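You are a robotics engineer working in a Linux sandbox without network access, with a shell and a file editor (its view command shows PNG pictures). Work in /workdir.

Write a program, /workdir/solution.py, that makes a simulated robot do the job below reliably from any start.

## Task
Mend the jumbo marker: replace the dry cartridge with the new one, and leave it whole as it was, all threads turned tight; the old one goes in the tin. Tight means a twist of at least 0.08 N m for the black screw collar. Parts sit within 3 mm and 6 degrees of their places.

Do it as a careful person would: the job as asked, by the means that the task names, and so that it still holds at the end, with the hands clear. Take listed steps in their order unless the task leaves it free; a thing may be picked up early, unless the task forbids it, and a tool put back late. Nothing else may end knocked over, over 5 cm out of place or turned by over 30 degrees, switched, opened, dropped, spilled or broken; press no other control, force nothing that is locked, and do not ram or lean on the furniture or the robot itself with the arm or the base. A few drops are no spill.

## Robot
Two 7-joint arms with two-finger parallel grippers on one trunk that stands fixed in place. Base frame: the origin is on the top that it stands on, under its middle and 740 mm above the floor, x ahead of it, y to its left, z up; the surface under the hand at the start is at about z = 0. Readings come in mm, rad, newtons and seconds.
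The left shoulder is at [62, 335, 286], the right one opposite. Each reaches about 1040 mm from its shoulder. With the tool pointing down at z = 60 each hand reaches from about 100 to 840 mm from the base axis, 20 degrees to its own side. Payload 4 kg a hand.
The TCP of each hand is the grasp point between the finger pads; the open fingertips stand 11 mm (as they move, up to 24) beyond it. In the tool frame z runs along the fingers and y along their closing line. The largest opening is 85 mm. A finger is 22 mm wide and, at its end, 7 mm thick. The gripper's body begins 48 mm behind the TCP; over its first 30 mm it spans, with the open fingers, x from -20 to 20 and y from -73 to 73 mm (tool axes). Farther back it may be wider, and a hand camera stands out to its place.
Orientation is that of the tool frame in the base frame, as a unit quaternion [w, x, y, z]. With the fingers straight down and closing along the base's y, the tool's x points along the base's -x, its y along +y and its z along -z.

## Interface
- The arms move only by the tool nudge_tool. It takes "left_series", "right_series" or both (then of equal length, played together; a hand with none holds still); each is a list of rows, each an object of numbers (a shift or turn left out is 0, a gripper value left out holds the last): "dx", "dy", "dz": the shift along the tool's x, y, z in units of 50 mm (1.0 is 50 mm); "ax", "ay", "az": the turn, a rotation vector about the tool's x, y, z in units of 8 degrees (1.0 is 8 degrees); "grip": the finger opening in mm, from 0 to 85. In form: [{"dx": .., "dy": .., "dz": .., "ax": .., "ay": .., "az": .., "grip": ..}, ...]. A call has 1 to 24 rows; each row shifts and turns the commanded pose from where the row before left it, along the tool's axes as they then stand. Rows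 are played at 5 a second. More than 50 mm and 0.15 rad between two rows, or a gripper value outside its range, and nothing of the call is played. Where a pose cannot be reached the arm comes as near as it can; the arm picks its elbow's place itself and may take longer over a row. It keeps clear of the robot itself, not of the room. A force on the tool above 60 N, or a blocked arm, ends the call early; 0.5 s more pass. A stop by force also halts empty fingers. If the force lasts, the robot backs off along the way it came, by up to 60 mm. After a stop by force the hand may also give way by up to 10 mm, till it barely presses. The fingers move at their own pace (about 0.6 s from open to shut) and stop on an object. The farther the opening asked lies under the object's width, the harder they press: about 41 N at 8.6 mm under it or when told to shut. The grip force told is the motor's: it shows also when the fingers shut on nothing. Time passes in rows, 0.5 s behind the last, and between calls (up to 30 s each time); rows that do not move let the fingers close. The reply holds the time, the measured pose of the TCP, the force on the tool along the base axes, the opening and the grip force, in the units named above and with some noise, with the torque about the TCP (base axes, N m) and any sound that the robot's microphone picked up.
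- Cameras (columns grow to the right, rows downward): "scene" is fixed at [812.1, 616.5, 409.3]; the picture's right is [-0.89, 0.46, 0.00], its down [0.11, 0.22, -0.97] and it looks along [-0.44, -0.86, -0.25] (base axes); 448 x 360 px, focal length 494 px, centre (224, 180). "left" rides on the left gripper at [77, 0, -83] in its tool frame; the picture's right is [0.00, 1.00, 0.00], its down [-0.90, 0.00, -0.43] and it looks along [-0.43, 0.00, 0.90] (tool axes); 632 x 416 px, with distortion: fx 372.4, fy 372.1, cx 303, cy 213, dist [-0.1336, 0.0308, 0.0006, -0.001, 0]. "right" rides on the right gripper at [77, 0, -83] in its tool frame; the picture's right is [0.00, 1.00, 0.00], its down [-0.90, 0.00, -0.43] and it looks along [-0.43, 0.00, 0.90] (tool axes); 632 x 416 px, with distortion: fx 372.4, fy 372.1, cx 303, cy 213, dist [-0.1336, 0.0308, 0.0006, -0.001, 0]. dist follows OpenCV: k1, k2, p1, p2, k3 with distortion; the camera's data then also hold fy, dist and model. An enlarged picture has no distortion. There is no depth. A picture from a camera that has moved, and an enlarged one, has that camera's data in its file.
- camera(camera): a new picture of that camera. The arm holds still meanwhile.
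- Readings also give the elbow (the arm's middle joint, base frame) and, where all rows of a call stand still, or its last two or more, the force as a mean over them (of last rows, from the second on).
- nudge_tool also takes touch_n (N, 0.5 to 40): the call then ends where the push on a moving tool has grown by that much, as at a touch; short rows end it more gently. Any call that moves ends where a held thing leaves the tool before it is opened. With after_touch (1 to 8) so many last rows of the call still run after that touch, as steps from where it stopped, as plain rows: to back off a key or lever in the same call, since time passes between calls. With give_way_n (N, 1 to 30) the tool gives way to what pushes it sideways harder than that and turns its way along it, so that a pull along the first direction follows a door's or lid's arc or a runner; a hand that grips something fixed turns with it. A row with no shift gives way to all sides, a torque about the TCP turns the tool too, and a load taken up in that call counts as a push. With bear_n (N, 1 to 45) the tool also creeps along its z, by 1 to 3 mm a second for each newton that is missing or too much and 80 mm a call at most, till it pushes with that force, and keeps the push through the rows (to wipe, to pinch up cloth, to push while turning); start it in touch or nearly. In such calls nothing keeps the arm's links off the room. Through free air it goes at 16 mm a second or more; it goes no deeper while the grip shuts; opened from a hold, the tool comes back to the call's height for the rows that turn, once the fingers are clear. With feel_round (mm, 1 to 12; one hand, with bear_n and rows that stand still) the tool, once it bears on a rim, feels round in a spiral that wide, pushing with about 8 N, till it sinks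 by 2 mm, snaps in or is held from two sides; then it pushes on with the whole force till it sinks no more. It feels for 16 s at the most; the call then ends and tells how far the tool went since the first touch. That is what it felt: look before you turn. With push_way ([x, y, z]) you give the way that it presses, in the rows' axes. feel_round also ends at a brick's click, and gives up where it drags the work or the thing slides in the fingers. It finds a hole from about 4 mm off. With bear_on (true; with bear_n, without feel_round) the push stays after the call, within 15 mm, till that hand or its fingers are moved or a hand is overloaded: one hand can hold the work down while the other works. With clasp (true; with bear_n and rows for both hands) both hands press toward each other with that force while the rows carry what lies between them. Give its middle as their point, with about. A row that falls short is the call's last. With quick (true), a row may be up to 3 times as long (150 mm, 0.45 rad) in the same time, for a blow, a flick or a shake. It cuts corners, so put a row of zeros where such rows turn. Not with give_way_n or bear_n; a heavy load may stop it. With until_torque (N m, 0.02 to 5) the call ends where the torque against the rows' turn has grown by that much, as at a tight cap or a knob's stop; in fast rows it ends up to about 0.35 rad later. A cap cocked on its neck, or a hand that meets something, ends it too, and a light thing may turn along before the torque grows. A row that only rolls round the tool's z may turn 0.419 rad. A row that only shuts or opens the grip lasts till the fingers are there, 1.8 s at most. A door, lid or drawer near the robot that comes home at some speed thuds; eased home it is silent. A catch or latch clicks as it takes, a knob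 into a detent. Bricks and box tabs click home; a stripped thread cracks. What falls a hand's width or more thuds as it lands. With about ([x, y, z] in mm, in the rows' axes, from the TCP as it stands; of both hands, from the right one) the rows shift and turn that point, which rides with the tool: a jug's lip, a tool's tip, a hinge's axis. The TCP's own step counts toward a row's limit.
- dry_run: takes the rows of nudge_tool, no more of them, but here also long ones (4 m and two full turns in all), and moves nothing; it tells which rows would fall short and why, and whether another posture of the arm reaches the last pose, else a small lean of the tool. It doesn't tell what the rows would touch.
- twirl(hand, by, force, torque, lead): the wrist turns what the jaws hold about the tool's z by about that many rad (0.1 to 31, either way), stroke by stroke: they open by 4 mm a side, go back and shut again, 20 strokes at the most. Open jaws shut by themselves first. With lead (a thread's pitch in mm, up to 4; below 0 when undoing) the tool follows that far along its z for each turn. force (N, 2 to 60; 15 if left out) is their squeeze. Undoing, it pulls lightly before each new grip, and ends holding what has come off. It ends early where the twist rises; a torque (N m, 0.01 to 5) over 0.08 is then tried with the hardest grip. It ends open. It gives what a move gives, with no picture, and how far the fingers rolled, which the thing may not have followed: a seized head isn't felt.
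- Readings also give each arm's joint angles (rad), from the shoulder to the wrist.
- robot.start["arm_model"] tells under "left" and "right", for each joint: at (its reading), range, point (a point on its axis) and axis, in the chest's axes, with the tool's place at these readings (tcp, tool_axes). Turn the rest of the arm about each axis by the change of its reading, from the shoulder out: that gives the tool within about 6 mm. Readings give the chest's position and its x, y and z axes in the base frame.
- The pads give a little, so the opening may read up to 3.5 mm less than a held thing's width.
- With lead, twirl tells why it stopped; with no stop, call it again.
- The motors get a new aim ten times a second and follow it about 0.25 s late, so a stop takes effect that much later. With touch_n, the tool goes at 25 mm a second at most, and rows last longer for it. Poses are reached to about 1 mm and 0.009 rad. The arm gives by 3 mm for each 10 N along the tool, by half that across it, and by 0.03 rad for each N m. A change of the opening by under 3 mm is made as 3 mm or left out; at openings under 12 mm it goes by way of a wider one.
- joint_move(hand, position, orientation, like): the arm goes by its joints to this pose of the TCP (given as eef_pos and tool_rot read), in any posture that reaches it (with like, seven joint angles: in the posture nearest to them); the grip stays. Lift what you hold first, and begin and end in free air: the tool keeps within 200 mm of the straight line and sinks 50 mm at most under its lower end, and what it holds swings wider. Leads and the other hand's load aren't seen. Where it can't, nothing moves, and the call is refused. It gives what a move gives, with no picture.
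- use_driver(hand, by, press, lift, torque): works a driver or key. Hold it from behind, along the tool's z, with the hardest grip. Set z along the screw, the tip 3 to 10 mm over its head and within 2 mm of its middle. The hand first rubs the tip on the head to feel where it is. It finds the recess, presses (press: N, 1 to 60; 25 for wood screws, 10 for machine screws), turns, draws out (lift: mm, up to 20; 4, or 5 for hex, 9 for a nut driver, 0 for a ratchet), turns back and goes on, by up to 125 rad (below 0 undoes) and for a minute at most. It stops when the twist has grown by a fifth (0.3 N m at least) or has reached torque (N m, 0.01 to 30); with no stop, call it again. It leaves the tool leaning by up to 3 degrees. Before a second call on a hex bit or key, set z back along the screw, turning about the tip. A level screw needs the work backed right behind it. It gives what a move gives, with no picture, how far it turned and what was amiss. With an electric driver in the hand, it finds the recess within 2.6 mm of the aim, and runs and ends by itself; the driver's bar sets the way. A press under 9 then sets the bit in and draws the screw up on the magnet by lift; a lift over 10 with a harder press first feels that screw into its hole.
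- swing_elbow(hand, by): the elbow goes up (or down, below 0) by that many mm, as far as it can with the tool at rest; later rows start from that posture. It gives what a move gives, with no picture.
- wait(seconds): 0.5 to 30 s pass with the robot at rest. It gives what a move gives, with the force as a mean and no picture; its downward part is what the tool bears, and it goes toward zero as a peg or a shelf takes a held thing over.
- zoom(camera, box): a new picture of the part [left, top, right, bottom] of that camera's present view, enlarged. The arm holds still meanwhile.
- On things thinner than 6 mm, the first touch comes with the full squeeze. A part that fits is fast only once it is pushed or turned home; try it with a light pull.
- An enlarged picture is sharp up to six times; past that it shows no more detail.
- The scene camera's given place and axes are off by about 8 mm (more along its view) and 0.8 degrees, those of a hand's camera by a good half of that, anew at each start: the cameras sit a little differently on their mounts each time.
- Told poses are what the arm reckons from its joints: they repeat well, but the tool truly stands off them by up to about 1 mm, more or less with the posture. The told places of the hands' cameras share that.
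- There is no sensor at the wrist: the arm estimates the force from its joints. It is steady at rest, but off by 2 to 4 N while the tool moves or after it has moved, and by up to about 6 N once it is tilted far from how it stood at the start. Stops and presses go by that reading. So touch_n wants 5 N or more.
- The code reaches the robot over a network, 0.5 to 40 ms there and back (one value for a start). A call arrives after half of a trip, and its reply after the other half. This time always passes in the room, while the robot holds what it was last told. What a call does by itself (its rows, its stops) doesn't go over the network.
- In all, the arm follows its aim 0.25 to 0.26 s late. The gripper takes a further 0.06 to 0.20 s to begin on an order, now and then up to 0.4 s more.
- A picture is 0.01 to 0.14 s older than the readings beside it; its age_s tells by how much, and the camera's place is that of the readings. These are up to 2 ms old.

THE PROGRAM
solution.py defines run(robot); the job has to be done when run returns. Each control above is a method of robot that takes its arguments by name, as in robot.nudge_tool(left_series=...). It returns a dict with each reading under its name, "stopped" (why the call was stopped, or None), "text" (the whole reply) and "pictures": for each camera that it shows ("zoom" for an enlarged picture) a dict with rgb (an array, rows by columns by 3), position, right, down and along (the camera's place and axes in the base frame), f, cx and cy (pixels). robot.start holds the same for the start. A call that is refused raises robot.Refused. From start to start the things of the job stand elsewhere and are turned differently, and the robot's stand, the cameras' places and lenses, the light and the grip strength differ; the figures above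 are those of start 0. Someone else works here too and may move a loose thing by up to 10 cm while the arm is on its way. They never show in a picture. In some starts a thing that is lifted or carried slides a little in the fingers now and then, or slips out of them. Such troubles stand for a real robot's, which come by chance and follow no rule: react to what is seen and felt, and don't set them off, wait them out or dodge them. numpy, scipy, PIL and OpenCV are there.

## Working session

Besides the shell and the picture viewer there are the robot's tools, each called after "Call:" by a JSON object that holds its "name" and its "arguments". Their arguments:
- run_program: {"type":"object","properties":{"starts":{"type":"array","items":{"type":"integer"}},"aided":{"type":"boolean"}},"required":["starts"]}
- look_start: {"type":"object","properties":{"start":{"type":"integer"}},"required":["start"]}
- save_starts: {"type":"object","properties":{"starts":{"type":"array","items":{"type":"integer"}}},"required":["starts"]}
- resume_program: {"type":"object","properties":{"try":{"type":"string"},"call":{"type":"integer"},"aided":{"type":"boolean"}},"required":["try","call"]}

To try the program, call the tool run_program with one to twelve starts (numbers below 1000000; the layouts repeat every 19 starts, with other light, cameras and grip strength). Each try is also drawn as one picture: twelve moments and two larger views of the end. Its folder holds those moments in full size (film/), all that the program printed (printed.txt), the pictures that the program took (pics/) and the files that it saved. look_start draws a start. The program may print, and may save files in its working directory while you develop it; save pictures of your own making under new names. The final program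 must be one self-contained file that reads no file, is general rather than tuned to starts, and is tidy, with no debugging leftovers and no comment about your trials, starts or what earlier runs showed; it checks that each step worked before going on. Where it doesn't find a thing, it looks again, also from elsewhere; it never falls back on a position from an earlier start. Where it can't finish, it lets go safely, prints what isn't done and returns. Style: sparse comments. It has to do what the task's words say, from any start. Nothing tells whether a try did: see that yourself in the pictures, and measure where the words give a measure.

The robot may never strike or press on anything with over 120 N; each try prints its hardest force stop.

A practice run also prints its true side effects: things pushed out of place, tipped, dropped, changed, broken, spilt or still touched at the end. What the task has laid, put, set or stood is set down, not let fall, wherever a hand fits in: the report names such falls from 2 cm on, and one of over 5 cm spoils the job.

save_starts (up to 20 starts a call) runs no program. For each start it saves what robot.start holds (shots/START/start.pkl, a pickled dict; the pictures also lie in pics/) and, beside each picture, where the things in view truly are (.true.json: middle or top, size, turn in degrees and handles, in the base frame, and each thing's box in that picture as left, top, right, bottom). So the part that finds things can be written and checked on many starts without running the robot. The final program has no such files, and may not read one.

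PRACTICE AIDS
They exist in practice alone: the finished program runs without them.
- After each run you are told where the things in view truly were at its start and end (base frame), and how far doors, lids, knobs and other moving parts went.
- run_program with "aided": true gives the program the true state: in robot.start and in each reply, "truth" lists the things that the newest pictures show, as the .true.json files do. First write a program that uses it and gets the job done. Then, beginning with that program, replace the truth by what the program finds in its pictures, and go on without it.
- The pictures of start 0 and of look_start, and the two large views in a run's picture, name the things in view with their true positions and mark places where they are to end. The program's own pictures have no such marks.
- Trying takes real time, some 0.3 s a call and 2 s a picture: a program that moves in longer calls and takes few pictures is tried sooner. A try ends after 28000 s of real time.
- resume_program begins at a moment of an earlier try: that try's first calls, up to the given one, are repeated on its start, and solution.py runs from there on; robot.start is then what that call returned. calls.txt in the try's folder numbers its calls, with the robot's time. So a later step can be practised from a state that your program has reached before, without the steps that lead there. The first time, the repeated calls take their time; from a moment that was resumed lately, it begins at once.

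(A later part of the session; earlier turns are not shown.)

```bash
cd /workdir && ls && cat mk.sh && wc -l src/*.py && cat src/a_head.py src/b_vision.py
```

```text
__pycache__
dev
final.py
mk.sh
old
pics
runs
shots
solution.py
src
start0
summ.py
v
#!/bin/bash
cd /workdir; cat src/*.py | grep -v '# dev$' > final.py; cat src/*.py dev/wrap.py "$@" > solution.py; python3 -m py_compile solution.py final.py && wc -l final.py
  131 src/a_head.py
  184 src/b_vision.py
  182 src/c_motion.py
  277 src/d_job.py
  355 src/e_job.py
 1129 total
"""Replaces the dry cartridge of a jumbo marker.

The right hand steadies the barrel in its block while the left takes the marker apart and
builds it up again; the right lays the dry cartridge in the tin. Lengths in mm, angles in degrees.
"""
from collections import namedtuple
from contextlib import suppress
from dataclasses import dataclass

import cv2
import numpy as np
from scipy.spatial.transform import Rotation

UP = np.array([0.0, 0.0, 1.0])


class Trouble(Exception):
    """The job cannot go on."""


class Lost(Exception):
    """A part is not where it should be; the argument is where it last was."""


# ---------------------------------------------------------------- geometry

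Pose = namedtuple('Pose', 'middle axis')


def heading(az):
    return np.array([np.cos(np.radians(az)), np.sin(np.radians(az)), 0.0])


def azimuth(v):
    return np.degrees(np.arctan2(v[1], v[0]))


def wrap(angle):
    return (angle + 180) % 360 - 180


def at(p, z):
    return np.array([p[0], p[1], z], float)


def unit(v):
    return v / np.linalg.norm(v)


def turned(degrees):
    return Rotation.from_rotvec(np.radians(degrees)).as_matrix()


def frame(az, lean=0.0):
    """Tool axes with the fingers down and the camera behind them; lean tips them toward az."""
    u, s, c = heading(az), np.sin(np.radians(lean)), np.cos(np.radians(lean))
    x, z = -u * c - UP * s, u * s - UP * c
    return np.column_stack([x, np.cross(z, x), z])


def placed(points, x, y, yaw=0.0):
    return np.asarray(points, float) @ np.array([heading(yaw), heading(yaw + 90), UP]) + [x, y, 0]


def posed(points, pose):
    side = unit(np.cross(pose.axis, np.eye(3)[np.abs(pose.axis).argmin()]))
    return points @ np.array([side, np.cross(pose.axis, side), pose.axis]) + pose.middle


def lattice(*ticks):
    return np.stack(np.meshgrid(*ticks), -1).reshape(-1, 3).astype(float)


def lathe(*profile, n=48):
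    a = np.arange(n) * 2 * np.pi / n
    return np.vstack([np.c_[r * np.cos(a), r * np.sin(a), np.full(n, z)] for r, z in profile])


def slab(a, b, low, high, r=2.2):
    corners = lattice((r - a, a - r), (r - b, b - r), (low + r, high - r))
    ways = np.array([unit(w) for w in lattice(*[(-1, 0, 1)] * 3) if w.any()])
    return (corners[:, None] + r * ways).reshape(-1, 3)


# ---------------------------------------------------------------- the things

# A convex shape, the colour that sets it off, and the own z above which its outline shows.
# A flat one shows only from the side on which its points run anticlockwise.
Solid = namedtuple('Solid', 'points colour low', defaults=(-np.inf,))


@dataclass(eq=False)
class Part:
    name: str
    solids: list
    kind: str
    length: float
    radius: float
    seat: float     # height of its middle in the whole marker
    rest: int       # how far above the seat it stops when only laid on
    rim: float      # height at which it meets the rest of the marker
    grasp: float    # height of the TCP above its middle
    push: float = 6.0
    shut: float = 0.0

    def points(self, pose):
        return posed(np.vstack([solid.points for solid in self.solids]), pose)


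def cartridge(name, kind):
    solids = [Solid(lathe((9, -56), (10, -54), (10, 55.5), (9.5, 56)), kind), Solid(lathe((4.5, 56)), 'dark')]
    return Part(name, solids, kind, length=112, radius=10, seat=74, rest=36, rim=113, grasp=48, push=32)


CAP = Part('cap', [Solid(lathe((15.2, -18), (15.2, 16), (13.2, 18)), 'blue'), Solid(lathe((13, -18))[::-1], 'dark')],
           'blue', length=36, radius=15.2, seat=150, rest=3, rim=147, grasp=10)
COLLAR = Part('collar', [Solid(lathe((16.3, -20.5), (16.3, 9.5), (15.3, 10.5)), 'dark'),
                         Solid(lathe((12, 10.5), (12, 19.5), (11, 20.5)), 'dark'), Solid(lathe((6.7, 20.5)), 'dark')],
              'dark', length=41, radius=16.3, seat=121.5, rest=6, rim=147, grasp=5.5)
NIB = Part('nib', [Solid(lathe((6, -8), (6, 10), (5, 14), (3.2, 17.3), (1.5, 18)), 'felt'),
                   Solid(lathe((4, -18), (4, -8)), 'felt')],
           'blue', length=36, radius=6, seat=138, rest=0, rim=130, grasp=19, shut=10)
DRY, NEW = cartridge('dry cartridge', 'light'), cartridge('new cartridge', 'blue')

# Heights, and spots in the board's frame, whose origin is under the marker.
MAT, TIN_FLOOR, STAND_TOP, TIN_RIM, BLOCK_TOP = 9.0, 13.0, 28.8, 37.0, 43.0
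SPARE_SPOT, STAND_SPOT, NIB_SPOT, TIN_SPOT = (-6, 170, 69), (20, 170, 0), (46, 170, 0), (30, -210, 0)
TIN_HALF = 80, 55
BLOCK = Solid(slab(35.1, 35.1, MAT, BLOCK_TOP), 'wood', 20)
STAND = Solid(slab(50.1, 22.2, MAT, STAND_TOP), 'wood', 15)
NIB_HOLE = Solid(lathe((5, STAND_TOP)), 'dark')


# ---------------------------------------------------------------- vision

class View:
    """A picture; mount is the camera's error, a shift and a turn in its own axes."""

    def __init__(self, picture, mount=np.zeros(6)):
        self.mount = mount
        self.place = np.array(picture['position'], float)
        self.axes = Rotation.from_matrix([picture[k] for k in ('right', 'down', 'along')]).as_matrix()
        self.focal = np.array([picture['f'], picture.get('fy', picture['f'])])
        self.centre = np.array([picture['cx'], picture['cy']])
        self.dist = picture.get('dist', np.zeros(5))
        self.rgb = picture['rgb'].astype(np.float32)
        r, g, b = self.rgb.transpose(2, 0, 1)
        self.colour = {'blue': b - (r + g) / 2, 'felt': 80 * np.log((2 * b + 40) / (r + g + 40)),
                       'wood': r - b, 'dark': -(r + g + b) / 3, 'light': np.minimum(r, b)}
        r, g, b = cv2.blur(self.rgb, (3, 3)).transpose(2, 0, 1)
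        total = r + g + b + 20
        blue = (b - np.maximum(r, g)) / total
        self.kind = {'blue': np.clip(blue / 0.1 - 0.8, 0, 1),
                     'wood': np.clip((r - b) / total / 0.04, 0, 1),
                     'mat': np.clip((g - r) / total / 0.03 - 0.5, 0, 1) * (blue < 0.08)}
        self.open = np.ones(total.shape, np.float32)

    def project(self, points, mount=None):
        mount = self.mount if mount is None else mount
        d = ((points - self.place) @ self.axes.T - mount[:3]) @ turned(mount[3:])
        depth = np.maximum(d[..., 2], 1.0)
        x, y = d[..., 0] / depth, d[..., 1] / depth
        k1, k2, p1, p2 = self.dist[:4]
        r2 = np.minimum(x * x + y * y, 2)
        k = 1 + k1 * r2 + k2 * r2 * r2
        bent = [x * k + 2 * p1 * x * y + p2 * (r2 + 2 * x * x), y * k + p1 * (r2 + 2 * y * y) + 2 * p2 * x * y]
        return np.stack(bent, -1) * self.focal + self.centre

    def hide(self, points):
        cv2.fillConvexPoly(self.open, cv2.convexHull(np.rint(self.project(points)).astype(np.int32)), 0)

    def sample(self, image, points):
        pixels = self.project(points).astype(np.float32)
        return cv2.remap(image, pixels[..., 0], pixels[..., 1], cv2.INTER_LINEAR)

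    def share(self, kind, points):
        """The share of the points, along their last axis but one, that show this kind of surface."""
        image = self.kind[kind]
        col, row = np.moveaxis(np.rint(self.project(points)).astype(int), -1, 0)
        inside = (col >= 0) & (col < image.shape[1]) & (row >= 0) & (row < image.shape[0])
        return (image[row * inside, col * inside] * inside).mean(-1)

    def learn_mat(self, points):
        """Tells colourless things by their tint against that of the mat, on which the points lie."""
        logs = np.log(cv2.GaussianBlur(self.rgb, (0, 0), 1.5) + 8)
        shown = self.sample(self.open * self.kind['mat'], points[None])[0] > 0.5
        tint = np.median(self.sample(logs, points[None, shown])[0] if shown.sum() > 10 else logs.reshape(-1, 3), axis=0)
        r, g, b = (logs - tint).transpose(2, 0, 1)
        grey = ((r + b - 2 * g > 0.07) & (np.abs(r - b) < 0.25)).astype(np.float32)
        self.kind.update(grey=grey, dark=grey * (g < -0.1), light=grey * (g > 0))

    def outline(self, points, mount):
        """Samples of the outline: the weights that make them of the points, their pixels and their outward normals."""
        pixels = self.project(points, mount)
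        first = cv2.convexHull(pixels.astype(np.float32), returnPoints=False)[:, 0]
        second = np.roll(first, -1)
        sides = pixels[second] - pixels[first]
        lengths = np.linalg.norm(sides, axis=1) + 1e-9
        ends = np.r_[0, np.cumsum(lengths)]
        way = np.arange(0, ends[-1], max(3, ends[-1] / 300))
        k = np.searchsorted(ends, way, 'right') - 1
        part = ((way - ends[k]) / lengths[k])[:, None]
        weights = np.eye(len(points))[first[k]] * (1 - part) + np.eye(len(points))[second[k]] * part
        return weights, self.project(weights @ points, mount), sides[k, ::-1] * [1, -1] / lengths[k, None]

    def edges(self, colour, pixels, normals, reach):
        """How far out along each normal the colour falls most steeply, whether it does, and whether that is in view."""
        t = np.arange(-reach - 2, reach + 2.01, 0.5)
        col, row = np.moveaxis(pixels[:, None] + t[:, None] * normals[:, None], -1, 0).astype(np.float32)
        line = cv2.remap(self.colour[colour], col, row, cv2.INTER_LINEAR, borderMode=cv2.BORDER_REPLICATE)
        seen = cv2.remap(self.open, col, row, cv2.INTER_NEAREST)[:, len(t) // 2 - 3:len(t) // 2 + 4].all(1)
        fall = sum(line[:, 4 - k:len(t) - 4 - k] - line[:, 4 + k:len(t) - 4 + k] for k in (1, 2, 3, 4)) / 4
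        k, n = fall[:, 1:-1].argmax(1) + 1, np.arange(len(pixels))
        a, b, c = fall[n, k - 1], fall[n, k], fall[n, k + 1]
        return t[k + 4] + 0.25 * (a - c) / np.minimum(a - 2 * b + c, -1e-6), (b > 7) & (b >= a) & (b >= c), seen

    def marks(self, solids, shapes, span, mount):
        """For each solid: how much of its outline is in view, and the samples of it that have an edge within span mm."""
        outlines = [self.outline(points, mount) for points in shapes]
        for solid, points, (weights, pixels, normals) in zip(solids, shapes, outlines):
            scale = min(max(self.focal[0] / np.linalg.norm(points.mean(0) - self.place), 1.5), 6)
            offset, found, seen = self.edges(solid.colour, pixels, normals, round(span * scale))
            seen &= weights @ solid.points[:, 2] >= solid.low
            flat = np.ptp(solid.points[:, 2]) == 0
            if flat:
                seen &= unit(np.cross(points[1] - points[0], points[2] - points[1])) @ unit(self.place - points[0]) > 0.3
            for other, (_, rim, outward) in zip(solids, outlines):
                if not flat and other is not solid and other.colour == solid.colour:
                    seen &= ((pixels[:, None] - rim) * outward).sum(-1).max(1) > 0
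            found &= seen
            yield seen.sum(), weights[found], (pixels + offset[:, None] * normals)[found], normals[found] / scale


def fit(views, solids, arrange, guess, spread, reach, mount=False):
    """Fits the outlines of solids, whose points arrange(values) places, to the edges in the views.

    With mount, the first six values are the camera's error. Returns the values, and for each solid
    how much of its outline lies on an edge and how much of it is in view.
    """
    guess, spread = np.array(guess, float), np.array(spread, float)
    values = guess

    def misses(v):
        shapes = arrange(v)
        return [[((view.project(weights @ points, v[:6] if mount else None) - edge) * normals).sum(1)
                 for points, (_, weights, edge, normals) in zip(shapes, found)] for view, found in zip(views, marks)]

    def flat(v):
        return np.concatenate([miss for of_view in misses(v) for miss in of_view])

    for span in [s for s in (20, 14, 9, 6, 4, 2.5, 1.5) if s <= reach]:
        marks = [list(view.marks(solids, arrange(values), span, values[:6] if mount else None)) for view in views]
        miss, sigma = flat(values), max(0.4, span / 4)
        slope = np.column_stack([(flat(values + step) - miss) * 100 for step in np.diag(spread / 100)])
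        before, step = (values - guess) / spread, np.zeros(len(values))
        for _ in range(6):
            weight = 0.25 / (sigma ** 2 + (miss + slope @ step) ** 2)
            step = -np.linalg.solve(slope.T * weight @ slope + np.eye(len(values)), slope.T * weight @ miss + before)
        values = values + step * spread
    hits = np.sum([[(np.abs(miss) < 0.6).sum() for miss in of_view] for of_view in misses(values)], axis=0)
    return values, hits, np.sum([[mark[0] for mark in found] for found in marks], axis=0)


def locate(views, part, guesses, spread, reach=4, floor=-np.inf):
    """The pose near one of the guesses that best explains the views, and the share of the outline that it explains.

    spread tells how far the part may be shifted and turned; what of it stands below floor is hidden.
    """
    best = guesses[0], 0.0
    for guess in guesses:
        solids = [solid._replace(low=floor - guess.middle[2]) for solid in part.solids]
        bodies = [posed(solid.points, guess) - guess.middle for solid in solids]
        values, hits, shown = fit(views, solids, lambda v: [body @ turned(v[3:]).T + guess.middle + v[:3] for body in bodies],
                                  np.zeros(6), spread, reach)
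        match = hits.sum() / max(shown.sum(), 20)
        if match > best[1] + 0.02:
            best = Pose(guess.middle + values[:3], turned(values[3:]) @ guess.axis), match
    return best


def spot_board(view):
    """The best guess in one view: a score, the marker's place and the board's yaw."""
    grid = lattice(np.arange(100, 850, 5), np.arange(-500, 500, 5), 0)[:, None]
    score = view.share('blue', grid + np.outer([140, 150, 160], UP))
    grid, score = grid[score > 0.3], score[score > 0.3]
    score *= view.share('wood', grid + lathe((27, BLOCK_TOP), n=12)) * view.share('mat', grid + lathe((75, MAT), n=16))
    yaws = np.arange(-180, 180, 2.0)
    spare = np.array([placed(SPARE_SPOT + np.outer(range(-19, 52, 14), UP), 0, 0, yaw) for yaw in yaws])
    stand = np.array([placed(STAND_SPOT + lathe((17, STAND_TOP), n=8) * [2.4, 1, 1], 0, 0, yaw) for yaw in yaws])
    best = 0.0, None, None
    for k in np.argsort(-score)[:30]:
        both = score[k] * view.share('blue', grid[k] + spare) * view.share('wood', grid[k] + stand)
        if both.max() > best[0]:
            best = both.max(), grid[k, 0], yaws[both.argmax()]
    return best


def spot_oblong(view, kind, half, height, centre, span):
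    """The oblong of this kind and these half sizes that stands out most near centre: score, place and yaw."""
    cell, rim = min(2.5, half[1] / 4), min(14, half[1] + 2)
    ticks = np.arange(-span - half[0] - rim, span + half[0] + rim, cell)
    grid = (lattice(ticks, ticks, 0) + at(centre, height)).reshape(len(ticks), -1, 3)
    plan = view.sample((2 * view.kind[kind] - 1) * view.open, grid)
    near = np.linalg.norm(grid - at(centre, height), axis=-1) < span
    size = int((np.hypot(*half) + rim) / cell) + 1
    x, y = np.meshgrid(*[np.arange(-size, size + 1) * cell] * 2)
    best = -1.0, None, None
    for yaw in range(0, 180, 4):
        c, s, _ = heading(yaw)
        out = np.maximum(np.abs(x * c + y * s) - half[0], np.abs(y * c - x * s) - half[1])
        inside, ring = out < 0, (out >= 0) & (out < rim)
        score = cv2.filter2D(plan, -1, (inside / inside.sum() - ring / ring.sum()) / 2, borderType=cv2.BORDER_CONSTANT) * near
        if score.max() > best[0]:
            best = score.max(), grid.reshape(-1, 3)[score.argmax()], yaw
    return best
```

```bash
cd /workdir && cat src/c_motion.py src/d_job.py
```

```text
# ---------------------------------------------------------------- motion

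Grasp = namedtuple('Grasp', 'place az lean opening')

# Behind the fingers, in tool axes: wrist, the box under it, camera.
WRIST = [((-38, 38), (-45, 45), (-240, -78)), ((-54, -31), (-17, 17), (-123, -85)), ((35, 98), (-25, 25), (-170, -87))]


def fingertip(width):
    return 24 - 13 * (width / 85) ** 2


def fingers(width):
    """The fingers and their linkage as boxes in tool axes."""
    return [((-x, x), (side * width / 2, side * (width / 2 + y)), z) for side in (-1, 1)
            for x, y, z in ((11, 8, (-20, fingertip(width))), (15, 20, (-32, -12)), (20, 34, (-78, -28)))]


def hand_points(width):
    return np.vstack([lattice(*[np.linspace(a, b, int(abs(b - a) / 7) + 2) for a, b in box]) for box in fingers(width) + WRIST])


def finger_depth(width, lean):
    """How far the fingers reach below the TCP."""
    return fingertip(width) * np.cos(np.radians(lean)) + 11 * abs(np.sin(np.radians(lean)))


def wrist_az(az):
    """The same heading within the wrist's range."""
    return (az + 25) % 360 - 25


class Link:
    """The robot, its newest readings and what it has heard. Any call may find that a hand has lost its part."""

    def __init__(self, robot):
        self.robot, self.state, self.heard = robot, robot.start, ''
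        self.arms = Arm(self, 'left'), Arm(self, 'right')

    def call(self, tool, **arguments):
        reply = getattr(self.robot, tool)(**arguments)
        self.state = {**self.state, **reply}
        self.heard += ''.join(line for line in reply['text'].splitlines() if line.startswith('heard'))
        for arm in self.arms:
            if arm.part and (not arm.grips or f'({arm.hand} hand): the held thing left' in reply['text']):
                arm.part = None
                for each in self.arms:
                    each.sync()
                raise Lost(arm.position)
        return reply


class Arm:
    """One hand and its camera. Its orientation is kept as the az and lean of frame()."""

    def __init__(self, link, hand):
        self.link, self.hand = link, hand
        self.mount = np.zeros(6)
        self.part = self.in_hand = None
        self.sync(0.0)

    def read(self, name):
        return np.array(self.link.state[f'{self.hand}_{name}'], float)

    @property
    def position(self):
        return self.read('eef_pos')

    @property
    def axes(self):
        return Rotation.from_quat(np.roll(self.read('tool_rot'), -1)).as_matrix()

    @property
    def width(self):
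        return float(self.read('width'))

    @property
    def grips(self):
        return self.width > 5 and self.read('grasp_force') > 6

    @property
    def load(self):
        """The pose of the held part."""
        return Pose(self.position + self.axes @ self.in_hand.middle, self.axes @ self.in_hand.axis)

    def hold(self, part, pose):
        self.part = part
        self.in_hand = Pose((pose.middle - self.position) @ self.axes, pose.axis @ self.axes)

    def sync(self, near=None):
        """Takes the measured pose as the commanded one; the last joint tells the whole turns of az."""
        self.goal, self.aim = self.position, self.axes
        roll = np.degrees(self.read('joint angles')[-1])
        near = self.unrolled - roll if near is None else near
        self.az = near + wrap(azimuth(self.aim[:, 1]) - 90 - near)
        self.lean = np.degrees(np.arctan2(self.aim[:, 2] @ heading(self.az), -self.aim[2, 2]))
        self.unrolled = self.az + roll

    def cover(self, view):
        """Hides this hand's fingers in a view."""
        for box in fingers(self.width):
            view.hide(self.position + lattice(*box) @ self.axes.T)
        return view

    def look(self):
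        return View(self.link.call('camera', camera=self.hand)['pictures'][self.hand], self.mount)

    def close_up(self, point):
        whole = self.look()
        half = np.array(whole.open.shape[::-1]) // 5
        middle = np.clip(whole.project(point).astype(int), half, 4 * half)
        reply = self.link.call('zoom', camera=self.hand, box=np.r_[middle - half, middle + half].tolist())
        return self.cover(View(reply['pictures']['zoom'], self.mount))

    def play(self, rows, **options):
        """Plays rows, and tells whether a stop ended them."""
        return bool(self.link.call('nudge_tool', **{f'{self.hand}_series': rows}, **options)['stopped'])

    def grip(self, opening):
        self.part = None
        self.play([{'grip': float(opening)}])

    def rows(self, by, az, lean, count):
        """Rows for a straight move."""
        start, change = np.array([self.az, self.lean]), np.array([az - self.az, lean - self.lean])
        shares = np.linspace(0, 1, count + 1)
        aims = [self.aim] + [frame(*start + share * change) for share in shares[1:]]
        steps = np.diff(np.round(np.outer(shares, by), 1), axis=0)
        twists = [np.degrees(Rotation.from_matrix(a.T @ b).as_rotvec()) for a, b in zip(aims, aims[1:])]
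        return [dict(zip(('dx', 'dy', 'dz', 'ax', 'ay', 'az'), np.r_[step @ aim / 50, twist / 8].tolist()))
                for step, aim, twist in zip(steps, aims, twists)]

    def reaches(self, place, az, lean):
        rows = self.rows(place - self.goal, az, lean, 16)
        return 'short' not in self.link.robot.dry_run(**{f'{self.hand}_series': rows})['text']

    def shift(self, by, az=None, lean=None, step=40.0, grip=None, **options):
        """Moves the commanded pose in a straight line. Tells whether a stop ended the move."""
        az, lean = self.az if az is None else az, self.lean if lean is None else lean
        turn = np.hypot(az - self.az, lean - self.lean)
        rows = self.rows(by, az, lean, int(np.ceil(max(1, np.linalg.norm(by) / step, turn / 8))))
        if grip is not None:
            rows[0]['grip'] = float(grip)
        if not any(self.play(rows[first:first + 24], **options) for first in range(0, len(rows), 24)):
            self.goal, self.aim, self.az, self.lean = self.goal + np.round(by, 1), frame(az, lean), az, lean
            return False
        if 'touch_n' in options and not turn:
            self.goal = self.goal + by * ((self.position - self.goal) @ by) / (by @ by)
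        else:
            self.sync()
        return True

    def go(self, place, az=None, lean=None, within=2.0, **options):
        """Goes through free air to a pose, and trims what error is left."""
        az, lean = self.az if az is None else az, self.lean if lean is None else lean
        stopped = self.shift(place - self.goal, az, lean, **options)
        for _ in range(0 if stopped else 3):
            error = place - self.position
            if np.abs(error).max() > 3 or np.degrees(Rotation.from_matrix(self.aim.T @ self.axes).magnitude()) > 1.5:
                self.sync()
                self.shift(error, az, lean, step=15)
            elif np.abs(error * [1, 1, 0.5]).max() > within:
                self.shift(error / 2)
        if np.linalg.norm(place - self.position) > 3:
            raise Trouble(f'the {self.hand} hand did not get to {np.round(place).tolist()}')

    def rise(self, height, **options):
        if self.position[2] < height - 2:
            self.shift(UP * (height - self.goal[2]), **options)

    def lower(self, height, force=6.0, step=3.0):
        """Feels its way straight down. Tells whether it touched something."""
        way = height - self.goal[2]
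        return self.shift(UP * way, step=max(step, abs(way) / 23.9), touch_n=force)

    def swing(self, place, az, lean, like):
        """Goes to a pose by the joints, in the posture nearest to like."""
        turn = np.roll(Rotation.from_matrix(frame(az, lean)).as_quat(), 1)
        self.link.call('joint_move', hand=self.hand, position=place.tolist(), orientation=turn.tolist(), like=like)
        self.sync(az)


# ---------------------------------------------------------------- the work place

Box = namedtuple('Box', 'place yaw half top')

FRONT, TOWARD = 15.0, heading(105)
HOLD_AZ, HOLD_LEAN, HOLD_HEIGHT = 285.0, -80.0, 80.0
HOLD_POSTURE = [-0.2, 0.7, 0.0, 1.8, 1.6, -1.0, 0.0]
REST_POSTURE = [-0.2, 0.2, -0.7, 1.4, 0.1, 1.6, 2.7]
TRAVEL, OUTLOOK, OVERVIEW = 210.0, 270.0, 330.0
PARKING = (70, 80, 0), (125, 140, 0), (40, 245, 0), (120, 230, 0)
TURNING = (-60, 90, 0), (115, 60, 0), (135, 220, 0), (-50, 240, 0)
WAITING = 60, 200, 0
OUTLOOKS = (30, 0, 0), (30, 200, 0), (30, -200, 0), (170, 100, 0), (170, -100, 0), (-80, 100, 0), (-80, -100, 0)
TRIES = 6


def beside(box, points):
    """How far the points lie outside the box, seen from above."""
    out = np.abs(placed(points - at(box.place, 0), 0, 0, -box.yaw)[..., :2]) - box.half
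    return np.linalg.norm(np.maximum(out, 0), axis=-1) + np.minimum(out.max(-1), 0)


class Bench:
    """Where things are, and how the hands get about among them."""

    def __init__(self, robot):
        self.link = Link(robot)
        self.left, self.right = self.link.arms
        self.origin = self.yaw = self.post = self.axis = self.nib_hole = self.tin = None
        self.loose = {}
        self.steady = False

    def on_board(self, spot):
        return placed(spot, *self.origin[:2], self.yaw)

    def surfaces(self):
        fixed = ((30, 0, 0), (155, 320), MAT), (STAND_SPOT, (50, 22), STAND_TOP), ((0, 0, 0), (35, 35), BLOCK_TOP)
        return [Box(self.on_board(spot), self.yaw, half, top) for spot, half, top in fixed] + [self.tin]

    def level(self, place):
        return max([box.top for box in self.surfaces() if beside(box, place) < 0], default=0.0)

    def right_hand(self):
        """The room that the right hand takes up while it holds the barrel."""
        return [Box(self.post - back * TOWARD, FRONT, half, top) for back, half, top in ((25, (52, 45), 105), (220, (48, 160), 215))]

    def obstacles(self, but):
        leaflet = [Box(self.on_board((x, 0, 0)), self.yaw, (half, 330), top) for x, half, top in ((-175, 30, 80), (-280, 75, 270))]
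        walls = [Box(placed(side * way * (*TIN_HALF, 0), *self.tin.place[:2], self.tin.yaw), self.tin.yaw, (1 - way[:2]) * TIN_HALF + 3, TIN_RIM)
                 for side in (-1, 1) for way in np.eye(3)[:2]]
        parts = [Box(pose.middle, azimuth(pose.axis), (max(part.radius, np.hypot(*pose.axis[:2]) * part.length / 2), part.radius),
                     part.points(pose)[:, 2].max()) for part, pose in self.loose.items() if part is not but]
        marker = Box(self.post, 0, (15, 15), 170)
        return self.surfaces() + leaflet + walls + parts + [marker] + (self.right_hand() if self.steady else [])

    def plan(self, arm, part, grasps):
        """The first grasp in reach with room to spare, or else the roomiest; None if none will do."""
        rooms = []
        for grasp in grasps:
            points = hand_points(grasp.opening)
            if arm.part:
                points = np.vstack([points, part.points(arm.in_hand)])
            points = grasp.place + points @ frame(grasp.az, grasp.lean).T
            support = self.level(points[points[:, 2].argmin()] if arm.part else self.loose[part].middle if part else grasp.place)
            rooms.append(min([8] + [np.maximum(beside(box, points), points[:, 2] - box.top).min()
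                                    for box in self.obstacles(part) if box.top > support + 3]))
        for k in np.argsort(-np.array(rooms), kind='stable'):
            if rooms[k] > 1 and arm.reaches(*grasps[k][:3]):
                return grasps[k]

    def travel(self, arm, place, az=None, lean=None, height=TRAVEL, **options):
        """Goes to above a place, high enough for a held part to pass over everything."""
        height = max(height, 245) if arm.part in (DRY, NEW) else height
        arm.rise(height)
        arm.go(at(place, height), az, lean, **options)

    # ------------------------------------------------------------ finding things

    def find_board(self):
        views = [View(picture) for picture in self.link.state['pictures'].values()]
        for place in (450, 100, 400), (350, 250, 400), (550, 0, 400), None:
            score, self.origin, self.yaw = max(map(spot_board, views), key=lambda guess: guess[0])
            if score > 0.25:
                return
            if place is None:
                raise Trouble('the marker is not to be seen')
            self.left.go(np.array(place, float), 0, 0)
            views = [self.left.look()]

    def survey(self):
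        """Measures the board, what stands on it, and the errors of both hand cameras."""
        left, right = self.left, self.right
        self.find_board()
        self.travel(right, self.on_board(TIN_SPOT), 0, 0, OVERVIEW)
        self.find_tin(self.on_board(TIN_SPOT))
        solids = [Solid(CAP.solids[0].points + UP * CAP.seat, 'blue', 134), Solid(NEW.solids[0].points + SPARE_SPOT, 'blue', 45),
                  BLOCK, Solid(STAND.points + STAND_SPOT, *STAND[1:]), Solid(NIB_HOLE.points + NIB_SPOT, 'dark')]

        def arrange(v):
            cap, spare, stand = (at(v[k:], 0) for k in (9, 11, 13))
            return [placed(solid.points + play, *v[6:9]) for solid, play in zip(solids, (cap, spare, 0, stand, stand))]

        def proven(hits, shown):
            return (hits[:3] / np.maximum(shown[:3], 20)).min() > 0.4

        for attempt in range(3):
            self.travel(left, self.on_board((30 * attempt, 70, 0)), 30 * attempt, 0, OVERVIEW)
            views = [left.look()]
            score, origin, yaw = spot_board(views[0])
            if score < 0.2:
                continue
            spread = np.r_[4, 4, 4, 0.5, 0.5, 0.5, 30, 30, 10, [0.3] * 6]
            values, *_ = fit(views, solids, arrange, np.r_[np.zeros(6), origin[:2], yaw, np.zeros(6)], spread, 20, mount=True)
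            for spot, turn in ((0, 60, 250), 60), ((0, 110, 230), 120), ((0, 130, 215), 180), ((0, 20, 215), 180), ((0, 0, 215), 0):
                self.origin, self.yaw = at(values[6:], 0), values[8]
                left.go(self.on_board(spot), FRONT + turn)
                views.append(left.look())
                values, *found = fit(views, solids, arrange, values, spread * 2, 14, mount=True)
            print('survey', values, found[0] / found[1])  # dev
            if proven(*found):
                break
        else:
            raise Trouble('the marker could not be measured')
        left.mount[:], self.origin, self.yaw = values[:6], at(values[6:], 0), values[8]
        self.post = self.axis = self.on_board(at(values[9:], 0))
        self.loose[NEW] = Pose(self.on_board(at(values[11:], 0) + SPARE_SPOT), UP)
        self.nib_hole = self.on_board(at(values[13:], 0) + NIB_SPOT)
        views, scene = [], arrange(values)[:4]
        for _ in self.approach():
            views.append(right.look())
            right.mount[:], *found = fit(views, solids[:4], lambda v: scene, right.mount, spread[:6] * 2, 20 if len(views) == 1 else 9, mount=True)
        print('right', right.mount, found[0] / found[1])  # dev
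        if not proven(*found):
            raise Trouble('the two hand cameras disagree')
        self.clasp()

    def screened(self, arm, but=None):
        """A new view in which the fingers, the marker and the other parts are hidden."""
        view = arm.cover(arm.look())
        view.hide(self.origin + lathe((18, BLOCK_TOP), (18, 170)))
        for part, pose in {**self.loose, **({arm.part: arm.load} if arm.part else {})}.items():
            if part is not but:
                view.hide(part.points(pose))
        view.learn_mat(self.on_board(lattice(range(-110, 171, 10), range(-300, 301, 10), MAT)))
        return view

    def find_tin(self, near):
        right = self.right
        for spot in None, (0, 0, 0), (80, 0, 0), (0, -80, 0), (-80, 60, 0):
            if spot:
                self.travel(right, self.on_board(np.add(TIN_SPOT, spot)), height=OVERVIEW)
            score, place, yaw = spot_oblong(self.screened(right), 'grey', TIN_HALF, TIN_RIM - 1, near, 160)
            print('tin', score, place, yaw)  # dev
            if score > 0.38:
                self.tin = Box(place, yaw, TIN_HALF, TIN_FLOOR)
                return
        raise Trouble('the tin is not to be seen')

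    def search(self, arm, part, near):
        """Looks for a part that got away, with the other hand out of the way."""
        self.withdraw_right()
        if arm is self.right:
            self.travel(self.left, (380, 400), height=OVERVIEW)
        for spot, az in [(near, 0), (near, 180)] + [(self.on_board(spot), az) for az in (0, 180) for spot in OUTLOOKS]:
            arm.rise(TRAVEL)
            if not arm.reaches(at(spot, OUTLOOK), az, 0):
                continue
            self.travel(arm, spot, az, 0, OUTLOOK, grip=85)
            view = self.screened(arm, part)
            for _ in range(2):
                score, place, yaw = spot_oblong(view, part.kind, (part.length / 2, part.radius), MAT + part.radius, spot, 220)
                print('spotted', part.name, score, place, yaw)  # dev
                if score < 0.3:
                    break
                pose = self.examine(arm, part, view.place, place, yaw)
                if pose:
                    self.loose[part] = pose
                    return
                view.hide(place + lathe((part.length / 2 + 8, 0)))
        raise Trouble(f'the {part.name} is lost')

    def examine(self, arm, part, eye, place, yaw):
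        """The pose of what was spotted from eye, if it is the part."""
        def on_ray(height):
            for level in BLOCK_TOP, STAND_TOP, TIN_FLOOR, MAT, 0:
                middle = eye + (place - eye) * (eye[2] - level - height) / (eye[2] - place[2])
                if self.level(middle) >= level:
                    return middle

        def close_ups(point, headings):
            for az in map(wrist_az, headings):
                stand = self.plan(arm, None, [Grasp(at(point, TRAVEL) - back * heading(az), az, 0, 85) for back in (110, 60, 0)])
                if stand:
                    self.travel(arm, *stand[:3])
                    yield arm.close_up(point)

        lying, standing = on_ray(part.radius), on_ray(part.length / 2)
        views = list(close_ups(lying, (0, 90)))
        guesses = [Pose(lying, heading(yaw + turn)) for turn in range(0, 360, 45)] + [Pose(standing, UP), Pose(standing, -UP)]
        pose, match = locate(views, part, guesses, (10, 10, 4, 4, 4, 20), 14) if views else (None, 0)
        print('examined', pose, match)  # dev
        if match < 0.4:
            return None
        views += close_ups(pose.middle, azimuth(pose.axis) + np.array([0, 180]))
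        senses = [Pose(pose.middle, side * pose.axis) for side in (1, -1)]
        votes = [sum(locate([view], part, [sense], (2, 2, 1, 1, 1, 3))[1] for view in views) for sense in senses]
        pose, match = locate(views, part, [senses[np.argmax(votes)]], (3, 3, 3, 3, 3, 5))
        print('votes', np.array(votes), pose, match)  # dev
        return pose if max(votes) > 0.45 * len(views) else None

    def sight(self, part):
        """The pose of a part on the marker."""
        left, right = self.left, self.right
        self.hold_barrel()
        guesses = [Pose(at(self.axis, part.seat + lift), UP) for lift in range(0, part.rest + 10, 5)]
        for az in FRONT, FRONT + 60:
            self.travel(left, self.axis, az, 0, grip=50)
            views = [left.cover(left.look()), left.cover(right.cover(right.look()))]
            pose, match = locate(views, part, guesses, (1, 1, 3, 0.3, 0.3, 0.3), floor=0 if part in (CAP, COLLAR) else part.rim + 1)
            print('sight', part.name, pose.middle - at(self.post, part.seat), match)  # dev
            if match > 0.36:
                if pose.middle[2] < part.seat + 3:
                    self.axis = at(pose.middle, 0)
                return pose
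        raise Lost(self.axis)

    def inspect(self, from_side=False):
        """Measures how the part sits in the left hand; the right camera sees it only just above the marker."""
        left, right = self.left, self.right
        views = [left.look()] + ([left.cover(right.cover(right.look()))] if from_side else [])
        middle, axis = left.load
        guesses = [Pose(middle - slide * axis, axis) for slide in (0, 5, -5, 10, 15)]
        play = 1.5 if from_side else 0.3
        pose, match = locate(views, left.part, guesses, (play, play, 4, 1.5, 1.5, 1.5))
        print('inspect', left.part.name, pose.middle - middle, np.degrees(pose.axis[:2]), match)  # dev
        if match > 0.42:
            left.hold(left.part, pose)

    # ------------------------------------------------------------ the right hand on the barrel

    def approach(self):
        """Brings the right hand up to the barrel, pausing at each stage."""
        right = self.right
        self.travel(self.left, self.on_board(WAITING), height=OUTLOOK)
        right.rise(300)
        right.swing(at(self.post, 300) - 150 * TOWARD, HOLD_AZ, HOLD_LEAN, HOLD_POSTURE)
        yield
        for back, height in (130, 130), (60, 92):
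            right.go(at(self.post, height) - back * TOWARD, HOLD_AZ, HOLD_LEAN, grip=50)
            yield

    def clasp(self):
        right = self.right
        right.go(at(self.post, HOLD_HEIGHT) - 8 * frame(HOLD_AZ, HOLD_LEAN)[:, 2], step=15, within=0.4)
        right.grip(0)
        self.steady = True
        if abs(right.width - 29) > 4:
            raise Trouble('the barrel is not between the right fingers')

    def hold_barrel(self):
        if not self.steady:
            list(self.approach())
            self.clasp()

    def release_barrel(self):
        if self.steady:
            self.steady = False
            self.right.grip(50)
            self.right.shift(12 * UP - 70 * TOWARD, step=25)

    def withdraw_right(self):
        self.release_barrel()
        self.left.rise(TRAVEL)
        self.right.rise(300)
        self.right.swing(np.array([380.0, -400.0, OVERVIEW]), 0, 0, REST_POSTURE)
```

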